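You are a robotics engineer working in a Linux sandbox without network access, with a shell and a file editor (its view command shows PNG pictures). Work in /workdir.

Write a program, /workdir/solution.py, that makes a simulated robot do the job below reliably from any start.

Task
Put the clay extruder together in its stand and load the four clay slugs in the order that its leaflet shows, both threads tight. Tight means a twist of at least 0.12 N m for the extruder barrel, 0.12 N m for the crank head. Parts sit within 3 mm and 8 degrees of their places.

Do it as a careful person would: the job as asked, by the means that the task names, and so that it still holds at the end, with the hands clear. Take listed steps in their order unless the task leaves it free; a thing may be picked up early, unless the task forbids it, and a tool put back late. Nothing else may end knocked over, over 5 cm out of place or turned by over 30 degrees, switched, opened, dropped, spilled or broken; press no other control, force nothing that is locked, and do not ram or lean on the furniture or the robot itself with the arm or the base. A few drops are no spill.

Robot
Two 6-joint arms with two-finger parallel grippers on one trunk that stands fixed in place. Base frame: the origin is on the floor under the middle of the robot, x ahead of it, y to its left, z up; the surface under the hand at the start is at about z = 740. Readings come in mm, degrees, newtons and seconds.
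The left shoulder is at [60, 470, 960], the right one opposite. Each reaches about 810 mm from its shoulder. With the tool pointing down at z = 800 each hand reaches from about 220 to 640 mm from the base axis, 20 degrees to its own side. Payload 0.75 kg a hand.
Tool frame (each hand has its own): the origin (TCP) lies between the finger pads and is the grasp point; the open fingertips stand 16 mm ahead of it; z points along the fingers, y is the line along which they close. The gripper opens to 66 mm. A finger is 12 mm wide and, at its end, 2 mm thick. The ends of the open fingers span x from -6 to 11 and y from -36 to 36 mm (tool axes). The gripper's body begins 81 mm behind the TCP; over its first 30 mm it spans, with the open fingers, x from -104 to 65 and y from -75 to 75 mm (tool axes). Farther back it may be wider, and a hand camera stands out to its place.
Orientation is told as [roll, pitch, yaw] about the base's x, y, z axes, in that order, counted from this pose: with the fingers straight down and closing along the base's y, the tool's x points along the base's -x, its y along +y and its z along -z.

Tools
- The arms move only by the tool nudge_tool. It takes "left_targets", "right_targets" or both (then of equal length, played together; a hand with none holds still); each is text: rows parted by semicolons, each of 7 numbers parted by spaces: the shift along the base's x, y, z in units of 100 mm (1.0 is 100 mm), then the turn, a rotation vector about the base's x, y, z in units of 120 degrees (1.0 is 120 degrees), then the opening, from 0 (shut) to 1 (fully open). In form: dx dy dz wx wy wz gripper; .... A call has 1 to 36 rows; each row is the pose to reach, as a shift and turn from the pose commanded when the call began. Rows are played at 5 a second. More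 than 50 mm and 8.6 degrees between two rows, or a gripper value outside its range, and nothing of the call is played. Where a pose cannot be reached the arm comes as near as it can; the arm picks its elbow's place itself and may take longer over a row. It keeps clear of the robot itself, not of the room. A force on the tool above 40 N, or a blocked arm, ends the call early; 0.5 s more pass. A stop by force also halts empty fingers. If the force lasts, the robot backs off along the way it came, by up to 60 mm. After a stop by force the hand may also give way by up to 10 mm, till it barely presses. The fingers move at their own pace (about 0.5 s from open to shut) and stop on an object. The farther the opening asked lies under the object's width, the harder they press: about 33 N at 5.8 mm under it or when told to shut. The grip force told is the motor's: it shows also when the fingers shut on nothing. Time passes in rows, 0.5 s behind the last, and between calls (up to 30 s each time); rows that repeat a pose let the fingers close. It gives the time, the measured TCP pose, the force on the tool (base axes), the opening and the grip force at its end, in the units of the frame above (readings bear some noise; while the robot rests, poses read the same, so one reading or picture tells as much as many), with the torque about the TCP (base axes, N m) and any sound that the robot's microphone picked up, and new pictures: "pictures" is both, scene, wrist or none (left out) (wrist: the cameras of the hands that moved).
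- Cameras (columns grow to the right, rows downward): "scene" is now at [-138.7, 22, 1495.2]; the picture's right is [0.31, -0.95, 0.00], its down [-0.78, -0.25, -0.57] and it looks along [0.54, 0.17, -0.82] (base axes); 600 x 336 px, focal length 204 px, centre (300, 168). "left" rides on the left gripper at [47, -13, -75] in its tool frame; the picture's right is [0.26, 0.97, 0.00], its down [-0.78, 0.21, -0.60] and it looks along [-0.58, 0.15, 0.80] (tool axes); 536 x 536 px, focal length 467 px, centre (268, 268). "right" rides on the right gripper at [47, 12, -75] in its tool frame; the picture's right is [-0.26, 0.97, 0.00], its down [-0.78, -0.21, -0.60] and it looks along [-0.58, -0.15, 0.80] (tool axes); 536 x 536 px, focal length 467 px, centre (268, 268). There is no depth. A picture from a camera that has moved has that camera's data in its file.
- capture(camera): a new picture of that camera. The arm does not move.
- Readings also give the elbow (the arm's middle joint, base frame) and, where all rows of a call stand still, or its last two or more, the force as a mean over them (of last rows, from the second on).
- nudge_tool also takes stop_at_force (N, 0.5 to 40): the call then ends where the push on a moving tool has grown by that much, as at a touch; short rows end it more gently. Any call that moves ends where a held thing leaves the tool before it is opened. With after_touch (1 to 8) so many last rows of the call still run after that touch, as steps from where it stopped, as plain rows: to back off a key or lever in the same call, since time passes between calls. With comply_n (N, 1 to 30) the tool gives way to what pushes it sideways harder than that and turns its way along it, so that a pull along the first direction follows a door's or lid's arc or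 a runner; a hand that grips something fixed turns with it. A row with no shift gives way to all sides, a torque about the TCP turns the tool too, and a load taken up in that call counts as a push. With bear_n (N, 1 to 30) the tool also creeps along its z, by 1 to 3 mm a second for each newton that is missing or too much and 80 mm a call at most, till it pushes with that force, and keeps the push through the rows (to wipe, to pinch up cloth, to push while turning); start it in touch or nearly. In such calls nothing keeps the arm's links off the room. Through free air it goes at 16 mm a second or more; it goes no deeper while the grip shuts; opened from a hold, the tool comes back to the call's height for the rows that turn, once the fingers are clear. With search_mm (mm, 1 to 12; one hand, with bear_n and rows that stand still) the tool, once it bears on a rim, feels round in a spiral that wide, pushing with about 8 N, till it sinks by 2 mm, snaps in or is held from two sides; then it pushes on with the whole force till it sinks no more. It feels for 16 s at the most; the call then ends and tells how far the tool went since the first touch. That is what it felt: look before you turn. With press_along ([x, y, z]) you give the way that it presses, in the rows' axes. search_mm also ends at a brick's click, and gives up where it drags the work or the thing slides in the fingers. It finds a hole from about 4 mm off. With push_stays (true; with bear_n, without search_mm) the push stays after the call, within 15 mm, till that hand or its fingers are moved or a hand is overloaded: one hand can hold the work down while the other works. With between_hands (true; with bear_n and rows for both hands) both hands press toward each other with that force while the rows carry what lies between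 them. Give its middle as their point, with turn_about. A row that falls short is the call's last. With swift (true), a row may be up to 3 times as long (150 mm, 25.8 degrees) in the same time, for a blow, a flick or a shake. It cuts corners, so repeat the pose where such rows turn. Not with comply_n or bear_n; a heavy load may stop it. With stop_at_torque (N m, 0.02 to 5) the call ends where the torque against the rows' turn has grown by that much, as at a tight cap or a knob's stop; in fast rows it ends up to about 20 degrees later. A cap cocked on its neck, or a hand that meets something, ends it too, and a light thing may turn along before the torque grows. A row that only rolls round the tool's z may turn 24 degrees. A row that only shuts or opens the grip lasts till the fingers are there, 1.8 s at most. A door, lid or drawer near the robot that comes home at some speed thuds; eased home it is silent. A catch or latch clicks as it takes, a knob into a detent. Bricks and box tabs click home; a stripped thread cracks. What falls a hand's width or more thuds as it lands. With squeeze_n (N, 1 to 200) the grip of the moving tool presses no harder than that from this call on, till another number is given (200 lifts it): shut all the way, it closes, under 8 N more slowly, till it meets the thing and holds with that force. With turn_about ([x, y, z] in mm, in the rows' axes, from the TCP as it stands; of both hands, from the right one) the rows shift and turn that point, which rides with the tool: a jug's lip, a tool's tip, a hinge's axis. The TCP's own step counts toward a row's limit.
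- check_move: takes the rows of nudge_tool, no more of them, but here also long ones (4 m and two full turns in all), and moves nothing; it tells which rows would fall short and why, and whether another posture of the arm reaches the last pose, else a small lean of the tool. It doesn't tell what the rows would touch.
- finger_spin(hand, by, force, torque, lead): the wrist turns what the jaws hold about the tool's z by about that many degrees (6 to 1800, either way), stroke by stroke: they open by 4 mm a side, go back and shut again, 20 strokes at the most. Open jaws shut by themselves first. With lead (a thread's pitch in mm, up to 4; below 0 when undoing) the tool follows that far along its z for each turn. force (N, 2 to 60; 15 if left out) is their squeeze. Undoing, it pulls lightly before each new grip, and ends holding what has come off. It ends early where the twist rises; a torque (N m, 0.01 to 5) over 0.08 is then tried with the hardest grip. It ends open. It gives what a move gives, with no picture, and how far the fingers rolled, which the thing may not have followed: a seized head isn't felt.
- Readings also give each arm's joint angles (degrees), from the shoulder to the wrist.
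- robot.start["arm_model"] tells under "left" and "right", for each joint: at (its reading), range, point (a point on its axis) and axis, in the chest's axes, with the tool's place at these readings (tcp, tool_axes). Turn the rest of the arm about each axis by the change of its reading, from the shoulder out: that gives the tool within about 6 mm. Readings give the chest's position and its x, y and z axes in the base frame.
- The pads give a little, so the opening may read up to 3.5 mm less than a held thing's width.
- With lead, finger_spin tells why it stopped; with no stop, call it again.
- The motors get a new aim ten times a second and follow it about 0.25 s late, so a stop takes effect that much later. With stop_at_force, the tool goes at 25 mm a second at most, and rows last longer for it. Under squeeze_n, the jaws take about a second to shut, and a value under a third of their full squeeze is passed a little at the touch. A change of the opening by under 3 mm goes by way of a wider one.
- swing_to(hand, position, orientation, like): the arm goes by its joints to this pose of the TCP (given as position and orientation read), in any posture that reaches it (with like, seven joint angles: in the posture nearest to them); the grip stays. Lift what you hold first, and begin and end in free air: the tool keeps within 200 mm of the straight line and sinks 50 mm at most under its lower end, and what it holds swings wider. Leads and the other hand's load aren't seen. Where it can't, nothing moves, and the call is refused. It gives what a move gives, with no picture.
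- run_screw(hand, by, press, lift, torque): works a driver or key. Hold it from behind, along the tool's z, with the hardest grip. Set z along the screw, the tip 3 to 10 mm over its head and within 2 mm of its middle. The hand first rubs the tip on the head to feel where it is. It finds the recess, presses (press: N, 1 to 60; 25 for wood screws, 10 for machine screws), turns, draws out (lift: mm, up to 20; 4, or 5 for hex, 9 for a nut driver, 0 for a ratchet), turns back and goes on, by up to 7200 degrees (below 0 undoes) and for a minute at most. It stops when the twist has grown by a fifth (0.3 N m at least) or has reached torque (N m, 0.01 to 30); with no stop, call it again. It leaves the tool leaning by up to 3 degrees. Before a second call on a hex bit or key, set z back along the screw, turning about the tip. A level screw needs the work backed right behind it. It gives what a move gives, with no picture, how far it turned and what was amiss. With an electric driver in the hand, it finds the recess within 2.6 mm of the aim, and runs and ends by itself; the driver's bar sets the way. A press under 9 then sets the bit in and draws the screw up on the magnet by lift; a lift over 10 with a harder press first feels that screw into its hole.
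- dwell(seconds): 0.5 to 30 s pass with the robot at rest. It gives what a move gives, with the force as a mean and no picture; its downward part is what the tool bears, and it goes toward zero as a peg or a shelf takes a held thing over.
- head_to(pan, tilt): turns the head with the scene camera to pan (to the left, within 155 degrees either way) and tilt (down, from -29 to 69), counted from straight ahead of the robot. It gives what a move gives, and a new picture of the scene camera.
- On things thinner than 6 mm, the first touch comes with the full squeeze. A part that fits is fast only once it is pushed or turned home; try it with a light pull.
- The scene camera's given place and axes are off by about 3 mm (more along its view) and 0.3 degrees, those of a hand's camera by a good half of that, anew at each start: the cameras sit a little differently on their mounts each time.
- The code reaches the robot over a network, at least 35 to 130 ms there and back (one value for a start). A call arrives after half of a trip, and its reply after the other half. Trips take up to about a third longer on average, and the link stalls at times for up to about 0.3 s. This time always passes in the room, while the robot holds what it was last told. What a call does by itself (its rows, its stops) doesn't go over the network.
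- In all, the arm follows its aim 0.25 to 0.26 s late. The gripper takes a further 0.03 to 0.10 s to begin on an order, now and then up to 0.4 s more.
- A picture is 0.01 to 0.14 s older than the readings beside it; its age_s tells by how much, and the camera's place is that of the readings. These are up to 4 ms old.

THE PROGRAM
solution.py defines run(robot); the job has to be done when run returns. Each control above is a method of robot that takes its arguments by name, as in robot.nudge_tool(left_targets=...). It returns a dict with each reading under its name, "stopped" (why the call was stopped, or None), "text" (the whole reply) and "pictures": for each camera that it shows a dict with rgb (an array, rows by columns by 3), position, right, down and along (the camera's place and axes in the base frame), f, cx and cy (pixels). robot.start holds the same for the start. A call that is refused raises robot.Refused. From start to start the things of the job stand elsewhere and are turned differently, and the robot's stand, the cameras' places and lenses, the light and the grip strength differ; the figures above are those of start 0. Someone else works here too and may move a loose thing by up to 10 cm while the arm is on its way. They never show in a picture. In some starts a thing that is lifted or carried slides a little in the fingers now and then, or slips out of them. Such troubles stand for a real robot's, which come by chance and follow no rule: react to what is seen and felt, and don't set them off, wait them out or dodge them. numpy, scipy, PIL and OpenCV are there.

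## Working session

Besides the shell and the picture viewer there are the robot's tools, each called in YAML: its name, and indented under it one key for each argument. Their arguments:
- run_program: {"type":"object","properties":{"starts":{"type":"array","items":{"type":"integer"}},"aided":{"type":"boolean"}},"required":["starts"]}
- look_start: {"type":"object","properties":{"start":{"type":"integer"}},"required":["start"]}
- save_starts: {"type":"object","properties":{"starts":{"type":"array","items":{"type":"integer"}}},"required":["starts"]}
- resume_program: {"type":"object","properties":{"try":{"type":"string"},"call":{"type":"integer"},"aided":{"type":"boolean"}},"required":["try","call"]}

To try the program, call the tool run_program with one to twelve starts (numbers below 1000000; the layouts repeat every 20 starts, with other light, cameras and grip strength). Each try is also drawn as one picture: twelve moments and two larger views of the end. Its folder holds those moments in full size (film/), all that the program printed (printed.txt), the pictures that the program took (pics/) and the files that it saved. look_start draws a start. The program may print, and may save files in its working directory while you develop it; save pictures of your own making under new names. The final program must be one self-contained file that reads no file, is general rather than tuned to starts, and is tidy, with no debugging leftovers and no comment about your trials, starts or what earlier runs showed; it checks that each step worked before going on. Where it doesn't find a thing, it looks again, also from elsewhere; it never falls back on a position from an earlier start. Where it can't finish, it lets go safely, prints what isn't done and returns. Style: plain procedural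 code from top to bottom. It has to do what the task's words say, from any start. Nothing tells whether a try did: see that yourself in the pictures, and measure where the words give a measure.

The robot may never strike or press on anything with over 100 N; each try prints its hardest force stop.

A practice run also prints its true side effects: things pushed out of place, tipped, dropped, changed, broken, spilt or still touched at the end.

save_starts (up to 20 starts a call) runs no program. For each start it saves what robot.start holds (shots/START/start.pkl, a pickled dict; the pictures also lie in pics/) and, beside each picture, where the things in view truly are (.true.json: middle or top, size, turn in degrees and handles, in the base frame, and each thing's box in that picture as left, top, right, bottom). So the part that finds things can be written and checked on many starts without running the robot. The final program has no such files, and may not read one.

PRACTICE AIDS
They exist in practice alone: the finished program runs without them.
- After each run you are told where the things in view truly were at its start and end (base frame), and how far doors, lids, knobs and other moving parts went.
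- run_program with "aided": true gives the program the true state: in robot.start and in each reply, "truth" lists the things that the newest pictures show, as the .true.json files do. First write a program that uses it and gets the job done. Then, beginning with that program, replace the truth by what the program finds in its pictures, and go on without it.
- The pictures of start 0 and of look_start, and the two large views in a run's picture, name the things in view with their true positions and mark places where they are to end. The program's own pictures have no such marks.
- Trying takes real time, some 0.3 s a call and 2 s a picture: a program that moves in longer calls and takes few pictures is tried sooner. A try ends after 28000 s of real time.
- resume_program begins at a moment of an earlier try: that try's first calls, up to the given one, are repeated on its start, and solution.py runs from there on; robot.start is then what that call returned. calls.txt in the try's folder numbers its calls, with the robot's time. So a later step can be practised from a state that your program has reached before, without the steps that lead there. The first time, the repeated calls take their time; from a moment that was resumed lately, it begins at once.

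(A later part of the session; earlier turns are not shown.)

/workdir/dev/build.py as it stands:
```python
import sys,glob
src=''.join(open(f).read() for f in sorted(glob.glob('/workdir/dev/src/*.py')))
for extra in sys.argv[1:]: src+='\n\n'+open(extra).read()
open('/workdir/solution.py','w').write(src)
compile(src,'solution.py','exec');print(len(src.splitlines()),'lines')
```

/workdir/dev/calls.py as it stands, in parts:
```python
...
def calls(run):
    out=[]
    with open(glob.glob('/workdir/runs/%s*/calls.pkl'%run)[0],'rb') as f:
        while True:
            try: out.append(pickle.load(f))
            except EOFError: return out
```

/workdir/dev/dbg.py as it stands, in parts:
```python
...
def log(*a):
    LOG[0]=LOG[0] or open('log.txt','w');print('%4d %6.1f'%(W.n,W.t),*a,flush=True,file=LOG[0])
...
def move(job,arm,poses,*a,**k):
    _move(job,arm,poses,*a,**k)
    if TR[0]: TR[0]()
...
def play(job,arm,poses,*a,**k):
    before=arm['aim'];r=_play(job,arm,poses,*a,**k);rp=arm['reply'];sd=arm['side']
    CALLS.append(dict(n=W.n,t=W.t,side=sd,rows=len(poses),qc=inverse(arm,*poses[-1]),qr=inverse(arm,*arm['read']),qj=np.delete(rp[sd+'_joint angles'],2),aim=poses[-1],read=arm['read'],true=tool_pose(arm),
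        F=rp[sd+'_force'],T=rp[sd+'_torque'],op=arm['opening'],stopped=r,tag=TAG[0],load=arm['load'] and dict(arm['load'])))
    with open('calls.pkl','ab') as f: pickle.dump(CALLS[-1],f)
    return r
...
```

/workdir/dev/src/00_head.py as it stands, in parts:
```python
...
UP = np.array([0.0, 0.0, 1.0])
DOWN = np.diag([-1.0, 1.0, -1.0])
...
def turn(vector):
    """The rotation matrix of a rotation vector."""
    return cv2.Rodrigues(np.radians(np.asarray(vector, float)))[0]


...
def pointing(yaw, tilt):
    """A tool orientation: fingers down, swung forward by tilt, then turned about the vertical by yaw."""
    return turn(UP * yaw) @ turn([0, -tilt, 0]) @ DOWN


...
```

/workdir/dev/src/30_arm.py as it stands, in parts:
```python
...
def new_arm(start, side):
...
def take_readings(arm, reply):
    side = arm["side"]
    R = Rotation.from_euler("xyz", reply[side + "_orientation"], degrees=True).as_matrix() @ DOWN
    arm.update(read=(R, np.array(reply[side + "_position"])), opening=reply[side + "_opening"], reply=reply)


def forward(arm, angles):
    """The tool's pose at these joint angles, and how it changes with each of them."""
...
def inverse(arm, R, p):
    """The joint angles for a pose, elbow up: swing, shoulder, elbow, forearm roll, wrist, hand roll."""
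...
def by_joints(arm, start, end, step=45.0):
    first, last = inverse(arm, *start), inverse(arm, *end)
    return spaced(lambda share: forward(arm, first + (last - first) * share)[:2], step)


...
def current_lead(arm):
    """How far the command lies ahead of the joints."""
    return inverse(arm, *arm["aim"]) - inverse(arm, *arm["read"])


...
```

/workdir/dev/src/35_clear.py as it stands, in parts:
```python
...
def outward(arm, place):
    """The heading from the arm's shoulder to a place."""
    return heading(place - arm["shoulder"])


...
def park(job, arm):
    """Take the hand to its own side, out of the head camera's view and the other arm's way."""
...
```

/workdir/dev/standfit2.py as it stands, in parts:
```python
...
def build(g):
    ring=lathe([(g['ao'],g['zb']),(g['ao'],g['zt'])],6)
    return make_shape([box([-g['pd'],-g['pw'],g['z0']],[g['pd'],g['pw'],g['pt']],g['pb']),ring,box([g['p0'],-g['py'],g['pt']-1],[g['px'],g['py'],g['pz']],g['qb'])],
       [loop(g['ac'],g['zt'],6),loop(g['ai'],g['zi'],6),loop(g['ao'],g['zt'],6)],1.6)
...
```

```bash
cd /workdir && cat > dev/an15.py <<'EOF'
import pickle,glob,sys,numpy as np
np.set_printoptions(precision=2,suppress=True,linewidth=200)
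def load(f):
    o=[];h=open(f,'rb')
    while True:
        try:o.append(pickle.load(h))
        except EOFError: return o
if __name__=='__main__':
  for run in sorted(glob.glob('runs/01[012]_*/calls.pkl')):
    C=load(run)
    for side in('left','right'):
        D=[c for c in C if c['side']==side and not c['stopped']]
        if len(D)<20: continue
        L=np.array([c['qc']-c['qr'] for c in D]);r=np.radians([c['qr'][5] for c in D])
        A=np.c_[np.ones(len(r)),np.cos(r),np.sin(r)]
        print(run[5:16],side,len(D),'mean lead',L.mean(0),'wrist',np.linalg.lstsq(A,L[:,4],rcond=None)[0],'fore',np.linalg.lstsq(A,L[:,3],rcond=None)[0],'ik-joint',np.abs(np.array([c['qr']-c['qj']*0 for c in D[:1]])).max()*0)
  C=load('runs/012_start11/calls.pkl')
  for c in C[::12]: print(c['side'],c['qr'],c['qj'])
EOF
python3 dev/an15.py; python3 - <<'EOF'
import pickle
for s in range(6):
    st=pickle.load(open(f'/workdir/shots/{s}/start.pkl','rb'));print(st['left_orientation'],st['right_orientation'],st['left_position'],st['right_position'])
EOF
```

```text
010_start11 right 66 mean lead [ 0.09 -0.38 -0.02 -0.1  -0.4   0.22] wrist [-59.31  53.54  24.78] fore [-11.57   9.69   6.55] ik-joint 0.0
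010_start2/ right 66 mean lead [ 0.14 -0.27  0.76 -0.23 -1.45  0.27] wrist [-39.21  32.72  19.64] fore [-12.86  10.58   7.46] ik-joint 0.0
011_start1/ left 56 mean lead [-0.24 -0.61  0.05  0.5  -1.   -0.41] wrist [-6384.53  6383.49    33.01] fore [-1786.45  1786.85    21.6 ] ik-joint 0.0
011_start1/ right 56 mean lead [ 0.25 -0.4  -0.15 -0.6  -0.91  0.49] wrist [-7354.4   7353.87     5.43] fore [ 2353.87 -2354.24    38.64] ik-joint 0.0
011_start4/ left 56 mean lead [-0.04 -0.57  0.13 -0.02 -0.74 -0.03] wrist [-48171.88  48171.25    -31.54] fore [ 4817.03 -4817.07    11.41] ik-joint 0.0
011_start4/ right 56 mean lead [ 0.26 -0.13 -0.14 -0.61 -1.15  0.53] wrist [ 40932.63 -40932.32    385.  ] fore [-5047.82  5047.33   -15.26] ik-joint 0.0
011_start5/ left 56 mean lead [-0.14 -0.59  0.25  0.43 -1.   -0.24] wrist [ 25676.96 -25677.74   -171.38] fore [ 8444.05 -8443.71   -17.96] ik-joint 0.0
011_start5/ right 56 mean lead [ 0.36 -0.51 -0.19 -0.82 -0.84  0.83] wrist [ 14537.4  -14536.63    236.69] fore [-5124.09  5123.23   -47.94] ik-joint 0.0
012_start0/ left 60 mean lead [-0.23 -0.57  0.01  0.04 -1.08 -0.06] wrist [-0.59 -0.17 -0.65] fore [-0.9   1.52  0.35] ik-joint 0.0
012_start0/ right 75 mean lead [ 0.08 -0.63  0.33 -0.3  -1.04  0.22] wrist [-1.91  0.83  0.97] fore [-0.01 -0.4   0.34] ik-joint 0.0
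012_start11 left 35 mean lead [-0.38  0.32 -0.34  0.89 -1.01 -0.92] wrist [-0.58 -0.51 -1.88] fore [-0.5   1.47  0.34] ik-joint 0.0
012_start11 right 98 mean lead [ 0.13 -0.18 -0.05 -0.47 -0.76  0.51] wrist [-0.98  0.26  0.68] fore [-0.31 -0.21  0.38] ik-joint 0.0
012_start2/ left 61 mean lead [-0.1  -0.18 -0.57  0.13 -0.3  -0.22] wrist [-1.44  1.06 -0.93] fore [-0.15  0.42  0.45] ik-joint 0.0
012_start2/ right 77 mean lead [ 0.21  0.37  0.46  0.83 -1.78 -0.82] wrist [-1.47 -0.23  0.49] fore [ 4.14 -5.06  1.02] ik-joint 0.0
left [  0.07 -93.24 105.42  -0.3   79.22   0.23] [  0.  -14.5 116.6   0.3  79.3  -0.3]
left [ -0.82 -92.65 104.66   0.41  78.    -0.7 ] [  0.9 -13.9 115.9  -0.4  78.    0.7]
right [ 43.37 -54.33  68.75  -2.94  75.26   6.03] [43.4 24.4 79.9 -2.9 75.4  6. ]
right [ 40.09 -27.09  47.77  -3.26  68.32 -69.08] [ 40.1  51.6  59.1  -3.3  68.3 -69.1]
right [ 40.   -24.89  49.26  -3.24  64.57 -69.28] [ 40.   53.7  60.7  -3.3  64.5 -69.3]
right [ 53.57 -37.44  63.41  -3.6   62.53  25.34] [53.6 41.3 74.7 -3.6 62.5 25.3]
right [ 53.61 -36.72  63.83  -3.48  61.43  25.29] [53.6 42.  75.1 -3.5 61.4 25.3]
right [ 49.13 -55.66 103.09  -2.94  41.15   3.64] [ 49.1  23.1 114.3  -2.9  41.3   3.6]
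right [ 48.75 -52.82 104.19  -3.    37.51   3.63] [ 48.8  25.9 115.5  -3.   37.5   3.6]
right [ 53.72 -36.87  62.18  -3.72  63.89   4.36] [53.7 41.9 73.4 -3.7 64.   4.3]
left [-45.25 -55.37  87.96   0.75  39.51  -0.82] [45.3 23.4 99.2 -0.8 39.6  0.9]
left [-63.23 -27.01  31.56   1.49  69.81  -4.78] [63.2 51.7 42.9 -1.5 69.8  4.8]
[0.4, 0.4, -0.1] [-0.7, 0.4, 0.0] [320.7, 150.4, 1045.5] [333.3, -119.1, 982.6]
[0.5, 0.5, 0.0] [-0.5, 0.3, 0.0] [316.1, 159.2, 1072.4] [271.9, -101.4, 1078.6]
[0.1, 0.6, -0.1] [-0.8, 0.5, 0.1] [447.9, 349.4, 1005.5] [353.5, -0.0, 954.5]
[0.5, 0.5, 0.0] [-0.6, 0.4, 0.0] [375.2, 185.3, 1010.2] [336.6, -109.6, 1002.6]
[0.3, 0.6, -0.1] [-0.7, 0.4, 0.0] [476.5, 336.8, 989.7] [283.5, -61.9, 1066.0]
[0.6, 0.4, 0.0] [-0.4, 0.4, 0.1] [332.1, 123.7, 1010.5] [262.5, -121.7, 1079.3]
```

```bash
cd /workdir && cat > dev/e4.py <<'EOF'
def roll(job,arm,by,step=20,**k):
    R,p=arm['aim'];n=int(np.ceil(abs(by)/step))
    return play(job,arm,[(R@turn(UP*by*(i+1)/n),p) for i in range(n)],**k)
def sweep(job,arm,tag):
    out=[]
    roll(job,arm,-150-inverse(arm,*arm['read'])[5])
    for by in [75]*4+[-75]*4:
        roll(job,arm,by);out.append(np.r_[inverse(arm,*arm['read'])[5],current_lead(arm),arm['read'][1][2]])
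    log(tag,arm['side'],'\n',np.array(out).T)
@guarded
def run(robot):
    job=dict(robot=robot,arms=[new_arm(robot.start,s) for s in('left','right')],stand=None,places={},seats={},clutter=[])
    for arm in job['arms']:
        play(job,arm,[arm['aim']]*5);log('start',arm['read'][1]-arm['aim'][1],current_lead(arm))
    for arm in job['arms']: park(job,arm)
    arm=job['arms'][1]
    p=np.array([400,-100,940.]);move(job,arm,by_joints(arm,arm['aim'],(pointing(outward(arm,p),0),p)))
    sweep(job,arm,'before')
    for k in range(5):
        R,p=arm['aim'];log('lead',current_lead(arm))
        if play(job,arm,[(R,p+[0,0,2*i]) for i in range(1,6)],stop_at_force=0.5): break
    play(job,arm,[arm['aim']]*5);log('synced',current_lead(arm))
    sweep(job,arm,'after')
    sweep(job,arm,'after')
    for k in range(4):
        r=robot.dwell(seconds=1.0);log(r['right_torque'],r['right_force'])
    for k in range(4):
        play(job,arm,[arm['aim']]*6);r=arm['reply'];log(r['right_torque'],r['right_force'])
EOF
python3 dev/build.py dev/dbg.py dev/e4.py
```

```text
1199 lines
```

run_program:
  starts: [3,4]

```text
start 3: the program ran to its end; ended at 65 s after 42 calls; force stops 0; side effects: none; picture: runs/016_start3/film.png
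truly, at the start (base frame, mm): extruder nozzle middle [605.0, -53.0, 749.0], turned 104.0 degrees; die disc middle [402.0, -212.0, 757.0], turned -95.0 degrees; white clay slug middle [615.0, 21.0, 747.0], turned -88.0 degrees; brass piston middle [526.0, 121.0, 748.0], turned 21.0 degrees; extruder barrel middle [384.0, 6.0, 783.0], turned -38.0 degrees; crank head middle [456.0, 142.0, 779.0], turned 147.0 degrees; label middle [443.0, 323.0, 802.0], turned -90.0 degrees; die rest middle [402.0, -212.0, 747.0], turned -95.0 degrees; label stand middle [445.0, 323.0, 771.0], turned -90.0 degrees; extruder stand middle [475.0, -15.0, 765.0], turned -90.0 degrees; pink mailer right inner wall middle [393.0, 413.0, 741.0], turned to -0.0 degrees (shut 90.0, open 0.0); oval teal stone middle [415.0, -335.0, 745.0], turned -90.0 degrees; pink mailer right wall top middle [393.0, 444.0, 741.0], turned to -0.0 degrees (shut 90.0, open 0.0); small daisy stone middle [380.0, -382.0, 745.0], turned -70.0 degrees; pink mailer right outer wall middle [393.0, 475.0, 741.0], turned to -0.0 degrees (shut 90.0, open 0.0); purple teardrop stone middle [448.0, -384.0, 745.0], turned -115.0 degrees
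truly, at the end (base frame, mm): die disc middle [402.0, -212.0, 757.0], turned -95.0 degrees; pink clay slug middle [287.0, -99.0, 747.0], turned 75.0 degrees; black clay slug middle [330.0, 55.0, 747.0], turned 102.0 degrees; brass piston middle [526.0, 121.0, 748.0], turned 21.0 degrees; extruder barrel middle [384.0, 6.0, 783.0], turned -38.0 degrees; crank head middle [456.0, 142.0, 779.0], turned 147.0 degrees; extruder stand middle [475.0, -15.0, 765.0], turned -90.0 degrees; die rest middle [402.0, -212.0, 747.0], turned -95.0 degrees; pink mailer right front ear middle [315.0, 484.0, 741.0], turned to -0.0 degrees (shut 90.0, open 0.0); pink mailer right outer wall middle [393.0, 475.0, 741.0], turned to -0.0 degrees (shut 90.0, open 0.0); pink mailer right wall top middle [393.0, 444.0, 741.0], turned to -0.0 degrees (shut 90.0, open 0.0); label middle [443.0, 323.0, 802.0], turned -90.0 degrees; pink mailer right inner wall middle [393.0, 413.0, 741.0], turned to -0.0 degrees (shut 90.0, open 0.0); pink mailer front wall middle [313.0, 585.0, 741.0], turned to 0.0 degrees (shut 90.0, open 0.0); pink mailer middle [393.0, 585.0, 741.0], turned -90.0 degrees; pink mailer right back ear middle [471.0, 484.0, 741.0], turned to 0.0 degrees (shut 90.0, open 0.0)
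truly, parts that move: pink mailer right inner wall turns from 90 (shut) to 0 (open) degrees: -0 at the start, -0 to -0 on the way, -0 at the end; pink mailer right wall top turns from 90 (shut) to 0 (open) degrees: -0 at the start, -0 to -0 on the way, -0 at the end; pink mailer right outer wall turns from 90 (shut) to 0 (open) degrees: -0 at the start, -0 to -0 on the way, -0 at the end; pink mailer right front ear turns from 90 (shut) to 0 (open) degrees: -0 at the start, -0 to -0 on the way, -0 at the end; pink mailer front wall turns from 90 (shut) to 0 (open) degrees: 0 at the start, 0 to 0 on the way, 0 at the end; pink mailer right back ear turns from 90 (shut) to 0 (open) degrees: 0 at the start, 0 to 0 on the way, 0 at the end

start 4: the program ran to its end; ended at 63 s after 42 calls; force stops 0; side effects: none; picture: runs/016_start4/film.png
truly, at the start (base frame, mm): extruder nozzle middle [289.0, -39.0, 749.0], turned -137.0 degrees; die disc middle [474.0, -81.0, 757.0], turned -87.0 degrees; purple clay slug middle [276.0, 276.0, 747.0], turned 175.0 degrees; white clay slug middle [248.0, 113.0, 747.0], turned -48.0 degrees; pink clay slug middle [543.0, 40.0, 747.0], turned -46.0 degrees; black clay slug middle [353.0, 189.0, 747.0], turned 164.0 degrees; brass piston middle [403.0, -155.0, 748.0], turned -103.0 degrees; extruder barrel middle [298.0, 55.0, 783.0], turned -143.0 degrees; crank head middle [459.0, 239.0, 779.0], turned 157.0 degrees; label middle [393.0, 423.0, 802.0], turned -90.0 degrees; label stand middle [395.0, 423.0, 771.0], turned -90.0 degrees; pink mailer right inner wall middle [343.0, 513.0, 741.0], turned to -0.0 degrees (shut 90.0, open 0.0); extruder stand middle [425.0, 85.0, 765.0], turned -90.0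 degrees; pink mailer right back ear middle [421.0, 584.0, 741.0], turned to 0.0 degrees (shut 90.0, open 0.0); pink mailer right lid wing middle [503.0, 591.0, 741.0], turned to 0.0 degrees (shut 90.0, open 0.0); pink mailer right outer wall middle [343.0, 575.0, 741.0], turned to -0.0 degrees (shut 90.0, open 0.0)
truly, at the end (base frame, mm): extruder nozzle middle [289.0, -39.0, 749.0], turned -137.0 degrees; die disc middle [474.0, -81.0, 757.0], turned -87.0 degrees; purple clay slug middle [276.0, 276.0, 747.0], turned 175.0 degrees; white clay slug middle [248.0, 113.0, 747.0], turned -48.0 degrees; pink clay slug middle [543.0, 40.0, 747.0], turned -46.0 degrees; black clay slug middle [353.0, 189.0, 747.0], turned 164.0 degrees; brass piston middle [403.0, -155.0, 748.0], turned -103.0 degrees; extruder barrel middle [298.0, 55.0, 783.0], turned -143.0 degrees; crank head middle [459.0, 239.0, 779.0], turned 157.0 degrees; die rest middle [474.0, -81.0, 747.0], turned -87.0 degrees; label middle [393.0, 423.0, 802.0], turned -90.0 degrees; round yellow stone middle [430.0, -235.0, 745.0], turned -105.0 degrees; oval teal stone middle [365.0, -235.0, 745.0], turned -90.0 degrees; label stand middle [395.0, 423.0, 771.0], turned -90.0 degrees; extruder stand middle [425.0, 85.0, 765.0], turned -90.0 degrees; purple teardrop stone middle [398.0, -284.0, 745.0], turned -115.0 degrees
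truly, parts that move: pink mailer right inner wall turns from 90 (shut) to 0 (open) degrees: -0 at the start, -0 to -0 on the way, -0 at the end; pink mailer right back ear turns from 90 (shut) to 0 (open) degrees: 0 at the start, 0 to 0 on the way, 0 at the end; pink mailer right lid wing turns from 90 (shut) to 0 (open) degrees: 0 at the start, 0 to 0 on the way, 0 at the end; pink mailer right outer wall turns from 90 (shut) to 0 (open) degrees: -0 at the start, -0 to -0 on the way, -0 at the end; pink mailer right front ear turns from 90 (shut) to 0 (open) degrees: -0 at the start, -0 to -0 on the way, -0 at the end
```

```bash
cd /workdir && cat runs/016_start3/log.txt | cut -c1-200; head -40 runs/016_start4/log.txt | cut -c1-200
```

```text
   1    1.6 start [0.1 0.  0. ] [ 0.  -0.5  0.7 -0.  -0.9  0. ]
   2    3.2 start [0.  0.2 0.2] [-0.  -0.6  0.9  0.  -1.  -0. ]
  14   25.1 before right 
 [[ -75.5   -0.5   74.6  150.2   76.     0.7  -74.6 -149.3]
 [   0.1    0.1    0.1   -0.1   -0.1   -0.     0.1   -0. ]
 [  -0.6   -0.6   -0.6   -0.7   -0.6   -0.6   -0.7   -0.7]
 [   1.4    0.7    0.8    1.     0.6    0.7    1.2    1.5]
 [  -0.3   -0.4   -0.1    0.4    0.4   -0.3   -0.4    0.3]
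 [  -2.1   -1.    -1.    -1.7   -0.8   -1.2   -2.2   -2.4]
 [   0.8    0.8    0.6    0.1   -0.8   -0.4   -0.1   -0.4]
 [ 942.5  938.7  938.6  939.2  938.4  938.2  940.3  941.8]]
  14   25.1 lead [-0.  -0.7  1.5  0.3 -2.4 -0.4]
  15   26.2 STOP nudge_tool stopped in row 2 (right hand): the force on the tool changed by as much as was asked; the commanded pose now lies on the row's line, as far along as the tool got
  15   26.2 TEXT nudge_tool stopped in row 2 (right hand): the force on the tool changed by as much as was asked; the commanded pose now lies on the row's line, as far along as the tool got
  16   27.8 synced [ 0.  -0.   0.2 -0.  -0.1  0. ]
  25   39.8 after right 
 [[ -74.9   -0.5   74.4  148.7   75.4    1.1  -73.8 -149.1]
 [  -0.5   -0.5    0.1    0.3    0.3   -0.2   -0.5   -0.3]
 [  -0.4   -1.6   -1.8   -1.8   -1.8   -2.1   -2.    -2.1]
 [   1.4    3.4    3.7    2.4    3.4    4.1    2.4    1. ]
 [   1.2    0.8   -0.6   -1.2   -1.     0.6    1.3    0.1]
 [  -1.5   -3.7   -3.8   -1.9   -3.7   -4.2   -2.1   -0.3]
 [  -0.1    0.5    0.6    1.3   -0.3   -1.    -1.2   -0.8]
 [ 946.3  946.2  946.4  939.2  944.8  946.1  937.5  929.9]]
  34   51.8 after right 
 [[ -75.9   -1.    73.1  147.9   74.6    0.2  -74.5 -150.5]
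 [  -0.4   -0.6    0.     0.3    0.3   -0.3   -0.5   -0.3]
 [  -2.    -2.    -2.    -2.    -2.    -1.9   -2.    -1.9]
 [   1.4    3.5    3.8    2.3    3.5    3.7    2.3    0.8]
 [   1.     1.    -0.8   -1.2   -0.8    0.8    1.2    0.2]
 [  -1.4   -3.8   -4.    -1.7   -3.8   -4.1   -1.8   -0.2]
 [   0.1    0.2    1.1    1.3   -0.4   -1.1   -1.3   -0.3]
 [ 932.6  942.9  944.8  936.6  943.1  945.1  937.   929.8]]
  35   53.3 [-0.17, -0.02, -0.01] [10.9, 12.2, -0.7]
  36   54.9 [-0.1, 0.02, -0.01] [10.7, 11.6, -1.0]
  37   56.5 [-0.08, -0.05, 0.01] [9.4, 11.2, -1.1]
  38   58.1 [-0.08, -0.04, -0.04] [9.1, 10.2, -1.2]
  39   59.9 [-0.09, -0.01, -0.05] [7.4, 9.1, -1.3]
  40   61.6 [-0.1, -0.01, -0.03] [6.3, 8.7, -2.4]
  41   63.4 [-0.06, -0.03, -0.03] [6.5, 8.1, -1.6]
  42   65.2 [-0.08, -0.05, -0.04] [6.1, 7.0, -1.4]
   1    1.6 start [0. 0. 0.] [ 0.  -0.5  0.7 -0.1 -0.9 -0. ]
   2    3.1 start [-0.1 -0.1 -0.4] [ 0.  -0.7  1.  -0.1 -1.2  0. ]
  14   24.3 before right 
 [[ -75.3   -0.4   74.8  150.2   75.9    0.8  -74.5 -148.9]
 [   0.1    0.1    0.1   -0.1   -0.1   -0.     0.1   -0. ]
 [  -0.3   -0.3   -0.4   -0.3   -0.3   -0.4   -0.4   -0.4]
 [   1.1    0.4   -0.2    0.     0.2    0.     0.9    0.9]
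 [  -0.3   -0.5   -0.1    0.5    0.    -0.3   -0.5    0.4]
 [  -2.    -1.1   -0.6   -1.4   -0.8   -1.    -2.2   -2.2]
 [   0.8    0.8    0.7    0.3   -0.4   -0.3   -0.1   -0.6]
 [ 943.   939.6  935.8  937.9  938.1  936.9  941.5  941.6]]
  14   24.3 lead [-0.  -0.4  0.9  0.4 -2.2 -0.6]
  15   25.0 STOP nudge_tool stopped in row 1 (right hand): the force on the tool changed by as much as was asked; the commanded pose now lies on the row's line, as far along as the tool got
  15   25.0 TEXT nudge_tool stopped in row 1 (right hand): the force on the tool changed by as much as was asked; the commanded pose now lies on the row's line, as far along as the tool got
  16   26.5 synced [ 0.  -0.   0.1 -0.1 -0.   0. ]
  25   38.2 after right 
 [[ -75.1   -0.4   74.3  148.8   75.1    0.8  -73.9 -149.6]
 [  -0.4   -0.5    0.1    0.2    0.3   -0.2   -0.5   -0.2]
 [  -0.1   -1.7   -1.8   -1.9   -1.9   -1.9   -1.9   -1.9]
 [   1.     3.8    4.1    2.2    3.7    4.2    2.2    1.1]
 [   1.2    1.    -0.8   -1.2   -1.     0.6    1.2   -0.2]
 [  -1.2   -4.2   -4.4   -1.8   -4.1   -4.4   -2.    -0.5]
 [   0.1    0.4    0.8    1.3   -0.1   -0.7   -1.1   -0.4]
 [ 946.6  946.8  947.1  936.5  944.8  947.   937.1  931.4]]
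  34   49.8 after right 
 [[ -75.6   -0.8   73.8  148.2   74.5    0.2  -74.2 -150.1]
 [  -0.4   -0.5    0.1    0.4    0.4   -0.3   -0.4   -0.2]
 [  -1.8   -1.8   -1.9   -1.9   -1.9   -2.    -1.9   -1.8]
 [   1.3    3.7    4.     2.5    3.4    4.3    2.1    0.8]
 [   1.1    1.1   -0.8   -1.3   -1.1    0.6    1.2    0. ]
 [  -1.5   -4.    -4.3   -2.    -3.9   -4.5   -1.8   -0.3]
 [   0.3    0.4    0.8    1.4    0.1   -0.6   -1.2   -0.2]
 [ 933.4  945.9  946.4  938.5  943.4  947.   936.   930.7]]
  35   51.4 [-0.25, 0.14, -0.06] [14.6, 16.8, 0.8]
  36   52.9 [-0.21, 0.1, -0.05] [13.6, 15.4, 0.0]
  37   54.5 [-0.21, 0.09, -0.02] [11.3, 14.5, 0.0]
  38   56.0 [-0.18, 0.09, -0.06] [11.1, 13.0, -0.1]
  39   57.8 [-0.19, 0.08, -0.02] [10.2, 11.6, -0.1]
  40   59.5 [-0.17, 0.11, -0.01] [9.2, 11.7, -1.4]
  41   61.2 [-0.15, 0.07, -0.02] [8.5, 10.0, -1.2]
```

```bash
cd /workdir && cat > dev/e4.py <<'EOF'
def swing(job,arm,R,p):
    r=job['robot'].swing_to(hand=arm['side'],position=[float(x) for x in p],orientation=[float(x) for x in Rotation.from_matrix(R@DOWN).as_euler('xyz',degrees=True)])
    take_readings(arm,r);arm['aim']=R,p
@guarded
def run(robot):
    job=dict(robot=robot,arms=[new_arm(robot.start,s) for s in('left','right')],stand=None,places={},seats={},clutter=[])
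    for arm in job['arms']: park(job,arm)
    D=[]
    for arm in job['arms']:
        log('parked',arm['read'][1]-arm['aim'][1],current_lead(arm))
        swing(job,arm,arm['aim'][0],arm['aim'][1]+[0,0,1]);log('swung',arm['read'][1]-arm['aim'][1],current_lead(arm))
        play(job,arm,[arm['aim']]*3);log('still',arm['read'][1]-arm['aim'][1],current_lead(arm))
        sg=-np.sign(arm['shoulder'][1])
        for dist,z,tilt,yaw in((280,900,0,0),(400,900,0,0),(400,900,0,120),(400,900,0,-120),(500,900,0,0),(500,900,30,0),(500,900,20,70),(560,890,0,0),(575,880,0,90),(620,890,24,0),(680,890,40,0)):
            p=arm['shoulder']+turn(UP*sg*50)@[dist,0,0];p[2]=z
            move(job,arm,by_joints(arm,arm['aim'],(pointing(sg*50+yaw,tilt),p),35))
            q0=inverse(arm,*arm['aim']);q=q0
            for k,s in enumerate((-1,1,-1,1)):
                pat=np.array([1,1,1,1,1,1]) if k<2 else np.array([1,1,1,1,1,1])
                for part in(0.7,1.0):
                    before=inverse(arm,*arm['read'])
                    goal=q0+s*part*np.array([1.2,2.8,-2.0,1.5,1.5,1.5]);n=4 if part<1 else 2
                    move(job,arm,[forward(arm,q+(goal-q)*(i+1)/n)[:2] for i in range(n)]);q=goal
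                    D.append(dict(side=arm['side'],pose=(dist,z,tilt,yaw),s=s,part=part,before=before,q=inverse(arm,*arm['read']),lead=current_lead(arm),F=arm['reply'][arm['side']+'_force'],T=arm['reply'][arm['side']+'_torque'],read=arm['read'],shoulder=arm['shoulder']))
        park(job,arm)
    pickle.dump(D,open('edges.pkl','wb'))
EOF
python3 dev/build.py dev/dbg.py dev/e4.py
```

```text
1197 lines
```

run_program:
  starts: [3,4,11]

```text
start 3: the program ran to its end; ended at 307 s after 208 calls; force stops 0; side effects: none; picture: runs/017_start3/film.png
truly, at the start (base frame, mm): extruder nozzle middle [605.0, -53.0, 749.0], turned 104.0 degrees; die disc middle [402.0, -212.0, 757.0], turned -95.0 degrees; white clay slug middle [615.0, 21.0, 747.0], turned -88.0 degrees; brass piston middle [526.0, 121.0, 748.0], turned 21.0 degrees; extruder barrel middle [384.0, 6.0, 783.0], turned -38.0 degrees; crank head middle [456.0, 142.0, 779.0], turned 147.0 degrees; label middle [443.0, 323.0, 802.0], turned -90.0 degrees; die rest middle [402.0, -212.0, 747.0], turned -95.0 degrees; label stand middle [445.0, 323.0, 771.0], turned -90.0 degrees; extruder stand middle [475.0, -15.0, 765.0], turned -90.0 degrees; pink mailer right inner wall middle [393.0, 413.0, 741.0], turned to -0.0 degrees (shut 90.0, open 0.0); oval teal stone middle [415.0, -335.0, 745.0], turned -90.0 degrees; pink mailer right wall top middle [393.0, 444.0, 741.0], turned to -0.0 degrees (shut 90.0, open 0.0); small daisy stone middle [380.0, -382.0, 745.0], turned -70.0 degrees; pink mailer right outer wall middle [393.0, 475.0, 741.0], turned to -0.0 degrees (shut 90.0, open 0.0); purple teardrop stone middle [448.0, -384.0, 745.0], turned -115.0 degrees
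truly, at the end (base frame, mm): extruder nozzle middle [605.0, -53.0, 749.0], turned 104.0 degrees; brass piston middle [526.0, 121.0, 748.0], turned 21.0 degrees; extruder barrel middle [384.0, 6.0, 783.0], turned -38.0 degrees; crank head middle [456.0, 142.0, 779.0], turned 147.0 degrees; pink mailer right front ear middle [315.0, 484.0, 741.0], turned to -0.0 degrees (shut 90.0, open 0.0); pink mailer right outer wall middle [393.0, 475.0, 741.0], turned to -0.0 degrees (shut 90.0, open 0.0); pink mailer right wall top middle [393.0, 444.0, 741.0], turned to -0.0 degrees (shut 90.0, open 0.0); small daisy stone middle [380.0, -382.0, 745.0], turned -70.0 degrees; pink mailer right inner wall middle [393.0, 413.0, 741.0], turned to -0.0 degrees (shut 90.0, open 0.0); label middle [443.0, 323.0, 802.0], turned -90.0 degrees; brass necklace middle [444.0, -540.0, 753.0], turned -90.0 degrees; pink mailer front wall middle [313.0, 585.0, 741.0], turned to 0.0 degrees (shut 90.0, open 0.0); setting pad middle [445.0, -540.0, 745.0], turned -90.0 degrees; purple teardrop stone middle [448.0, -384.0, 745.0], turned -115.0 degrees; pink mailer middle [393.0, 585.0, 741.0], turned -90.0 degrees; pink mailer right back ear middle [471.0, 484.0, 741.0], turned to 0.0 degrees (shut 90.0, open 0.0)
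truly, parts that move: pink mailer right inner wall turns from 90 (shut) to 0 (open) degrees: -0 at the start, -0 to -0 on the way, -0 at the end; pink mailer right wall top turns from 90 (shut) to 0 (open) degrees: -0 at the start, -0 to -0 on the way, -0 at the end; pink mailer right outer wall turns from 90 (shut) to 0 (open) degrees: -0 at the start, -0 to -0 on the way, -0 at the end; pink mailer right front ear turns from 90 (shut) to 0 (open) degrees: -0 at the start, -0 to -0 on the way, -0 at the end; pink mailer front wall turns from 90 (shut) to 0 (open) degrees: 0 at the start, 0 to 0 on the way, 0 at the end; pink mailer right back ear turns from 90 (shut) to 0 (open) degrees: 0 at the start, 0 to 0 on the way, 0 at the end

start 4: the program ran to its end; ended at 300 s after 208 calls; force stops 0; side effects: none; picture: runs/017_start4/film.png
truly, at the start (base frame, mm): extruder nozzle middle [289.0, -39.0, 749.0], turned -137.0 degrees; die disc middle [474.0, -81.0, 757.0], turned -87.0 degrees; purple clay slug middle [276.0, 276.0, 747.0], turned 175.0 degrees; white clay slug middle [248.0, 113.0, 747.0], turned -48.0 degrees; pink clay slug middle [543.0, 40.0, 747.0], turned -46.0 degrees; black clay slug middle [353.0, 189.0, 747.0], turned 164.0 degrees; brass piston middle [403.0, -155.0, 748.0], turned -103.0 degrees; extruder barrel middle [298.0, 55.0, 783.0], turned -143.0 degrees; crank head middle [459.0, 239.0, 779.0], turned 157.0 degrees; label middle [393.0, 423.0, 802.0], turned -90.0 degrees; label stand middle [395.0, 423.0, 771.0], turned -90.0 degrees; pink mailer right inner wall middle [343.0, 513.0, 741.0], turned to -0.0 degrees (shut 90.0, open 0.0); extruder stand middle [425.0, 85.0, 765.0], turned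 -90.0 degrees; pink mailer right back ear middle [421.0, 584.0, 741.0], turned to 0.0 degrees (shut 90.0, open 0.0); pink mailer right lid wing middle [503.0, 591.0, 741.0], turned to 0.0 degrees (shut 90.0, open 0.0); pink mailer right outer wall middle [343.0, 575.0, 741.0], turned to -0.0 degrees (shut 90.0, open 0.0)
truly, at the end (base frame, mm): extruder nozzle middle [289.0, -39.0, 749.0], turned -137.0 degrees; die disc middle [474.0, -81.0, 757.0], turned -87.0 degrees; purple clay slug middle [276.0, 276.0, 747.0], turned 175.0 degrees; white clay slug middle [248.0, 113.0, 747.0], turned -48.0 degrees; pink clay slug middle [543.0, 40.0, 747.0], turned -46.0 degrees; black clay slug middle [353.0, 189.0, 747.0], turned 164.0 degrees; brass piston middle [403.0, -155.0, 748.0], turned -103.0 degrees; extruder barrel middle [298.0, 55.0, 783.0], turned -143.0 degrees; crank head middle [459.0, 239.0, 779.0], turned 157.0 degrees; label middle [393.0, 423.0, 802.0], turned -90.0 degrees; label stand middle [395.0, 423.0, 771.0], turned -90.0 degrees; brass necklace middle [394.0, -440.0, 753.0], turned -90.0 degrees; pink mailer right inner wall middle [343.0, 513.0, 741.0], turned to -0.0 degrees (shut 90.0, open 0.0); setting pad middle [395.0, -440.0, 745.0], turned -90.0 degrees; pink mailer right outer wall middle [343.0, 575.0, 741.0], turned to -0.0 degrees (shut 90.0, open 0.0); pink mailer right front ear middle [265.0, 584.0, 741.0], turned to -0.0 degrees (shut 90.0, open 0.0)
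truly, parts that move: pink mailer right inner wall turns from 90 (shut) to 0 (open) degrees: -0 at the start, -0 to -0 on the way, -0 at the end; pink mailer right back ear turns from 90 (shut) to 0 (open) degrees: 0 at the start, 0 to 0 on the way, 0 at the end; pink mailer right lid wing turns from 90 (shut) to 0 (open) degrees: 0 at the start, 0 to 0 on the way, 0 at the end; pink mailer right outer wall turns from 90 (shut) to 0 (open) degrees: -0 at the start, -0 to -0 on the way, -0 at the end; pink mailer right front ear turns from 90 (shut) to 0 (open) degrees: -0 at the start, -0 to -0 on the way, -0 at the end

start 11: the program ran to its end; ended at 303 s after 208 calls; force stops 0; side effects: none; picture: runs/017_start11/film.png
truly, at the start (base frame, mm): extruder nozzle middle [492.0, -127.0, 749.0], turned -9.0 degrees; die disc middle [311.0, -198.0, 757.0], turned -105.0 degrees; purple clay slug middle [279.0, 29.0, 747.0], turned 128.0 degrees; pink clay slug middle [298.0, 93.0, 747.0], turned 103.0 degrees; brass piston middle [490.0, -177.0, 748.0], turned -103.0 degrees; extruder barrel middle [417.0, 118.0, 783.0], turned -132.0 degrees; crank head middle [489.0, 43.0, 779.0], turned -140.0 degrees; die rest middle [311.0, -198.0, 747.0], turned -105.0 degrees; extruder stand middle [375.0, -65.0, 765.0], turned -90.0 degrees; label middle [343.0, 273.0, 802.0], turned -90.0 degrees; round yellow stone middle [380.0, -385.0, 745.0], turned -105.0 degrees; oval teal stone middle [315.0, -385.0, 745.0], turned -90.0 degrees; extruder leaflet middle [666.0, -114.0, 873.0], turned -96.0 degrees; label stand middle [345.0, 273.0, 771.0], turned -90.0 degrees; purple teardrop stone middle [348.0, -434.0, 745.0], turned -115.0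 degrees; square pink stone middle [415.0, -432.0, 745.0], turned -80.0 degrees
truly, at the end (base frame, mm): extruder nozzle middle [492.0, -127.0, 749.0], turned -9.0 degrees; die disc middle [311.0, -198.0, 757.0], turned -105.0 degrees; purple clay slug middle [279.0, 29.0, 747.0], turned 128.0 degrees; pink clay slug middle [298.0, 93.0, 747.0], turned 103.0 degrees; extruder barrel middle [417.0, 118.0, 783.0], turned -132.0 degrees; crank head middle [489.0, 43.0, 779.0], turned -140.0 degrees; purple teardrop stone middle [348.0, -434.0, 745.0], turned -115.0 degrees; small daisy stone middle [280.0, -432.0, 745.0], turned -70.0 degrees; pink mailer right back ear middle [371.0, 434.0, 741.0], turned to 0.0 degrees (shut 90.0, open 0.0); pink mailer right outer wall middle [293.0, 425.0, 741.0], turned to -0.0 degrees (shut 90.0, open 0.0); square pink stone middle [415.0, -432.0, 745.0], turned -80.0 degrees; round yellow stone middle [380.0, -385.0, 745.0], turned -105.0 degrees; pink mailer middle [293.0, 535.0, 741.0], turned -90.0 degrees; pink mailer back wall middle [373.0, 535.0, 741.0], turned to -0.0 degrees (shut 90.0, open 0.0); brass necklace middle [344.0, -590.0, 753.0], turned -90.0 degrees; label middle [343.0, 273.0, 802.0], turned -90.0 degrees
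truly, parts that move: pink mailer right back ear turns from 90 (shut) to 0 (open) degrees: 0 at the start, 0 to 0 on the way, 0 at the end; pink mailer right outer wall turns from 90 (shut) to 0 (open) degrees: -0 at the start, -0 to -0 on the way, -0 at the end; pink mailer back wall turns from 90 (shut) to 0 (open) degrees: -0 at the start, -0 to -0 on the way, -0 at the end; pink mailer right inner wall turns from 90 (shut) to 0 (open) degrees: -0 at the start, -0 to -0 on the way, -0 at the end; pink mailer right front ear turns from 90 (shut) to 0 (open) degrees: -0 at the start, -0 to -0 on the way, -0 at the end; pink mailer right lid wing turns from 90 (shut) to 0 (open) degrees: 0 at the start, 0 to 0 on the way, 0 at the end
```

```bash
cd /workdir && cat runs/017_start3/log.txt | cut -c1-300; cat > dev/an16.py <<'EOF'
import pickle,glob,numpy as np
np.set_printoptions(precision=2,suppress=True,linewidth=200)
runs=sorted(glob.glob('runs/017*/edges.pkl'));A=[pickle.load(open(f,'rb')) for f in runs]
for pose in dict.fromkeys(d['pose'] for d in A[0]):
    M=[];H=[]
    for D in A:
        for side in('left','right'):
            e={s:np.mean([d['lead'] for d in D if d['pose']==pose and d['side']==side and d['s']==s and d['part']==1],0) for s in(1,-1)}
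            M.append((e[1]+e[-1])/2);H.append(np.abs(e[1]-e[-1])/2)
    print(pose,'mid',np.mean(M,0),'sd',np.std(M,0)[[1,2,4]],'half',np.mean(H,0),'sd',np.std(H,0)[[1,2,4]])
EOF
python3 dev/an16.py
```

```text
   2    5.4 parked [ 2.  -1.5  1.7] [ 0.2 -1.2  1.4  0.1 -1.5  0.1]
   3    6.2 swung [ 0.4  0.  -4.2] [ 0.  -0.9  0.   0.  -0.1  0. ]
   4    7.4 still [ 0.2  0.2 -4.4] [ 0.  -1.   0.  -0.1 -0.2 -0. ]
 105  156.2 parked [1.6 1.8 2.9] [-0.2 -1.1  1.6 -0.2 -1.9 -0.1]
 106  157.1 swung [-0.1  1.   0.7] [ 0.  -0.1  0.2 -0.3 -0.3  0.1]
 107  158.2 still [-0.3  1.   0.4] [ 0.  -0.1  0.1 -0.3 -0.3  0.1]
(280, 900, 0, 0) mid [ 0.03 -0.78 -0.29  0.   -0.    0.05] sd [0.07 0.06 0.07] half [0.1  0.91 0.52 0.19 0.29 0.11] sd [0.06 0.03 0.07]
(400, 900, 0, 0) mid [-0.04 -1.17 -0.31  0.01 -0.04 -0.  ] sd [0.09 0.14 0.11] half [0.17 1.07 0.46 0.13 0.22 0.21] sd [0.05 0.07 0.1 ]
(400, 900, 0, 120) mid [-0.05 -1.14 -0.35  0.02  0.02 -0.04] sd [0.1  0.12 0.07] half [0.17 1.09 0.49 0.14 0.27 0.17] sd [0.04 0.09 0.14]
(400, 900, 0, -120) mid [-0.04 -1.11 -0.4  -0.02  0.09  0.02] sd [0.07 0.08 0.08] half [0.12 1.13 0.55 0.17 0.35 0.14] sd [0.05 0.09 0.08]
(500, 900, 0, 0) mid [-0.03 -1.45 -0.39  0.04  0.03 -0.01] sd [0.04 0.11 0.13] half [0.15 1.28 0.53 0.17 0.3  0.17] sd [0.06 0.11 0.13]
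(500, 900, 30, 0) mid [-0.02 -1.24 -0.34 -0.   -0.14 -0.01] sd [0.05 0.06 0.12] half [0.18 1.12 0.46 0.14 0.19 0.18] sd [0.05 0.09 0.08]
(500, 900, 20, 70) mid [-0.06 -1.46 -0.27  0.24 -0.04 -0.07] sd [0.04 0.11 0.09] half [0.18 1.22 0.47 0.15 0.24 0.22] sd [0.08 0.15 0.12]
(560, 890, 0, 0) mid [-0.01 -1.71 -0.27  0.   -0.06 -0.02] sd [0.07 0.08 0.08] half [0.13 1.39 0.5  0.25 0.28 0.17] sd [0.04 0.12 0.09]
(575, 880, 0, 90) mid [-0.01 -1.84 -0.15  0.04 -0.13  0.07] sd [0.05 0.12 0.05] half [0.15 1.42 0.45 0.15 0.29 0.24] sd [0.13 0.23 0.15]
(620, 890, 24, 0) mid [-0.   -1.75 -0.25  0.   -0.16  0.01] sd [0.07 0.16 0.11] half [0.19 1.36 0.46 0.1  0.19 0.23] sd [0.05 0.08 0.09]
(680, 890, 40, 0) mid [-0.02 -1.81 -0.31  0.03 -0.15 -0.06] sd [0.13 0.25 0.12] half [0.17 1.39 0.49 0.14 0.26 0.16] sd [0.05 0.13 0.12]
```

```bash
cd /workdir && cat > dev/an16.py <<'EOF'
import pickle,glob,numpy as np
np.set_printoptions(precision=3,suppress=True,linewidth=200)
runs=sorted(glob.glob('runs/017*/edges.pkl'));A=[pickle.load(open(f,'rb')) for f in runs]
D=[dict(d,g=2*i+(d['side']=='right')) for i,R in enumerate(A) for d in R]
q=np.array([d['q'] for d in D]);L=np.array([d['lead'] for d in D]);dq=q-np.array([d['before'] for d in D]);g=np.array([d['g'] for d in D]);part=np.array([d['part'] for d in D])
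s=np.array([d['s'] for d in D])[:,None]*np.array([1,1,-1,1,1,1])
ok=(np.sign(dq)==s)&(np.abs(dq)>0.1)
print('moved',ok.mean(0))
c1=np.cos(np.radians(q[:,1]));c2=np.cos(np.radians(q[:,1]+q[:,2]))
Rz=np.array([d['read'][0][:,2] for d in D]);rad=np.c_[np.cos(np.radians(q[:,0])),np.sin(np.radians(q[:,0]))];c3=(Rz[:,:2]*rad).sum(1)
lever=306*c1+300*c2+100*c3
one=np.ones(len(q))
for j,name in enumerate('swing shoulder elbow fore wrist roll'.split()):
  for X,tag in((np.c_[one],'const'),(np.c_[one,lever/1000],'lever'),(np.c_[one,c1,c2,c3],'cos')):
    if j not in(1,2,4) and tag!='const': continue
    m=ok[:,j];Z=np.c_[X,X*s[:,j:j+1]];w=np.linalg.lstsq(Z[m],L[m,j],rcond=None)[0];r=L[:,j]-Z@w
    grp=np.array([[r[m&(g==k)&(s[:,j]==t)].mean() for t in(1,-1)] for k in range(6)]);r2=r-grp[g,(s[:,j]<0)*1]
    rep=(r[1::2]-r[0::2])[m[1::2]&m[0::2]]
    print(name,tag,w,'sd %.3f after group %.3f; second-first %.3f sd %.3f'%(r[m].std(),r2[m].std(),(rep*s[1::2,j][m[1::2]&m[0::2]]).mean(),rep.std()),'grp half',(grp[:,0]-grp[:,1])/2 if tag!='lever' else '')
EOF
python3 dev/an16.py
```

```text
moved [0.998 0.903 0.973 0.981 0.968 0.945]
swing const [-0.022  0.16 ] sd 0.092 after group 0.088; second-first -0.008 sd 0.114 grp half [ 0.011 -0.024  0.01   0.013 -0.035  0.025]
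shoulder const [-1.365  1.197] sd 0.375 after group 0.372; second-first -0.024 sd 0.177 grp half [ 0.046  0.001 -0.004 -0.021 -0.004 -0.015]
shoulder lever [ 0.156 -3.264  0.481  1.586] sd 0.159 after group 0.151; second-first -0.018 sd 0.175 grp half 
shoulder cos [ 0.791 -0.86  -1.778 -0.247  0.28   0.48   0.711  0.067] sd 0.155 after group 0.147; second-first -0.020 sd 0.175 grp half [ 0.041  0.007  0.003 -0.029 -0.    -0.019]
elbow const [-0.33   0.508] sd 0.269 after group 0.260; second-first -0.059 sd 0.282 grp half [-0.003 -0.001 -0.022  0.006 -0.019  0.042]
elbow lever [-0.386  0.118  0.552 -0.09 ] sd 0.269 after group 0.260; second-first -0.059 sd 0.282 grp half 
elbow cos [-1.207 -0.21   1.087  0.061  0.278 -0.112  0.317  0.038] sd 0.268 after group 0.259; second-first -0.063 sd 0.283 grp half [-0.002 -0.    -0.022  0.005 -0.019  0.041]
fore const [0.038 0.15 ] sd 0.171 after group 0.158; second-first -0.032 sd 0.196 grp half [-0.001 -0.02   0.011  0.016  0.037 -0.046]
wrist const [-0.045  0.275] sd 0.227 after group 0.222; second-first -0.069 sd 0.259 grp half [ 0.016  0.068 -0.009 -0.024 -0.037 -0.019]
wrist lever [ 0.166 -0.443  0.306 -0.062] sd 0.223 after group 0.217; second-first -0.068 sd 0.259 grp half 
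wrist cos [ 0.72   0.153 -0.89  -0.324 -0.109 -0.14   0.499  0.039] sd 0.216 after group 0.211; second-first -0.075 sd 0.261 grp half [ 0.015  0.07  -0.009 -0.024 -0.035 -0.021]
roll const [0.011 0.159] sd 0.224 after group 0.218; second-first -0.073 sd 0.291 grp half [-0.006  0.005  0.015 -0.038 -0.028  0.052]
```

```bash
cd /workdir && cat >> dev/an16.py <<'EOF'
print()
import sys;sys.path.insert(0,'/workdir');import os;os.system('python3 dev/build.py')
from solution import *
arm=new_arm(pickle.load(open('shots/0/start.pkl','rb')),'right')
mid=np.c_[0*one,0.156-3.264*lever/1000,-0.33*one,0*one,0*one,0*one];half=np.c_[.16*one,0.481+1.586*lever/1000,.5*one,.15*one,.27*one,.16*one]
r=L-mid-s*half;m=ok.all(1)
print(np.corrcoef(r[m].T).round(2))
E=np.array([forward(arm,a)[2]@b for a,b in zip(q,r)])
E[:,:2]=np.c_[(E[:,:2]*rad).sum(1),np.cross(rad,E[:,:2])]
print('cartesian sd radial,tangential,z,rot',E[m].std(0),'mean',E[m].mean(0))
k=m[1::2]&m[0::2];print('adaptive',(E[1::2]-E[0::2])[k].std(0))
for pose in dict.fromkeys(d['pose'] for d in A[0]):
    k=m&np.array([d['pose']==pose for d in D]);print(pose,k.sum(),E[k].mean(0)[:3],E[k].std(0)[:3],r[k].std(0))
print(np.histogram((r*s)[m,2],np.arange(-0.8,0.81,0.1))[0]);print(np.histogram((r*s)[m,1],np.arange(-0.8,0.81,0.1))[0])
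EOF
python3 dev/an16.py 2>/dev/null | tail -23
```

```text
roll const [0.011 0.159] sd 0.224 after group 0.218; second-first -0.073 sd 0.291 grp half [-0.006  0.005  0.015 -0.038 -0.028  0.052]

[[ 1.   -0.15  0.09 -0.52 -0.05  0.62]
 [-0.15  1.   -0.85  0.17  0.58 -0.1 ]
 [ 0.09 -0.85  1.   -0.08 -0.81  0.07]
 [-0.52  0.17 -0.08  1.    0.02 -0.57]
 [-0.05  0.58 -0.81  0.02  1.   -0.  ]
 [ 0.62 -0.1   0.07 -0.57 -0.    1.  ]]
cartesian sd radial,tangential,z,rot [0.629 0.616 0.713 0.147 0.134 0.145] mean [ 0.153 -0.06   0.038  0.026  0.008 -0.047]
adaptive [0.495 0.617 0.674 0.163 0.166 0.202]
(280, 900, 0, 0) 45 [-0.158  0.144  0.056] [0.463 0.52  0.403] [0.133 0.115 0.119 0.118 0.147 0.225]
(400, 900, 0, 0) 36 [ 0.101 -0.04  -0.001] [0.489 0.458 0.525] [0.071 0.11  0.175 0.097 0.184 0.153]
(400, 900, 0, 120) 41 [ 0.136 -0.156 -0.009] [0.741 0.483 0.672] [0.086 0.134 0.227 0.152 0.213 0.19 ]
(400, 900, 0, -120) 41 [ 0.111 -0.289  0.035] [0.636 0.551 0.489] [0.101 0.119 0.186 0.126 0.183 0.194]
(500, 900, 0, 0) 39 [ 0.24  -0.13   0.213] [0.451 0.628 0.523] [0.091 0.124 0.211 0.131 0.22  0.165]
(500, 900, 30, 0) 37 [ 0.429 -0.137 -0.111] [0.509 0.555 0.68 ] [0.081 0.111 0.179 0.241 0.227 0.319]
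(500, 900, 20, 70) 37 [0.069 0.288 0.196] [0.707 0.651 0.515] [0.086 0.155 0.283 0.141 0.199 0.246]
(560, 890, 0, 0) 35 [ 0.159 -0.127  0.188] [0.615 0.653 0.791] [0.077 0.191 0.313 0.141 0.198 0.149]
(575, 880, 0, 90) 36 [0.002 0.064 0.271] [0.622 0.712 0.936] [0.078 0.255 0.465 0.118 0.292 0.14 ]
(620, 890, 24, 0) 42 [ 0.19  -0.083 -0.193] [0.575 0.715 0.708] [0.078 0.158 0.289 0.152 0.235 0.229]
(680, 890, 40, 0) 33 [ 0.496 -0.213 -0.218] [0.775 0.568 1.186] [0.07  0.194 0.363 0.275 0.241 0.288]
[ 4  2  3 10 22 35 52 70 67 59 38 25 16  9  3  1]
[  0   1   1   2  13  30  49 119  96  74  24   8   5   0   0   0]
```

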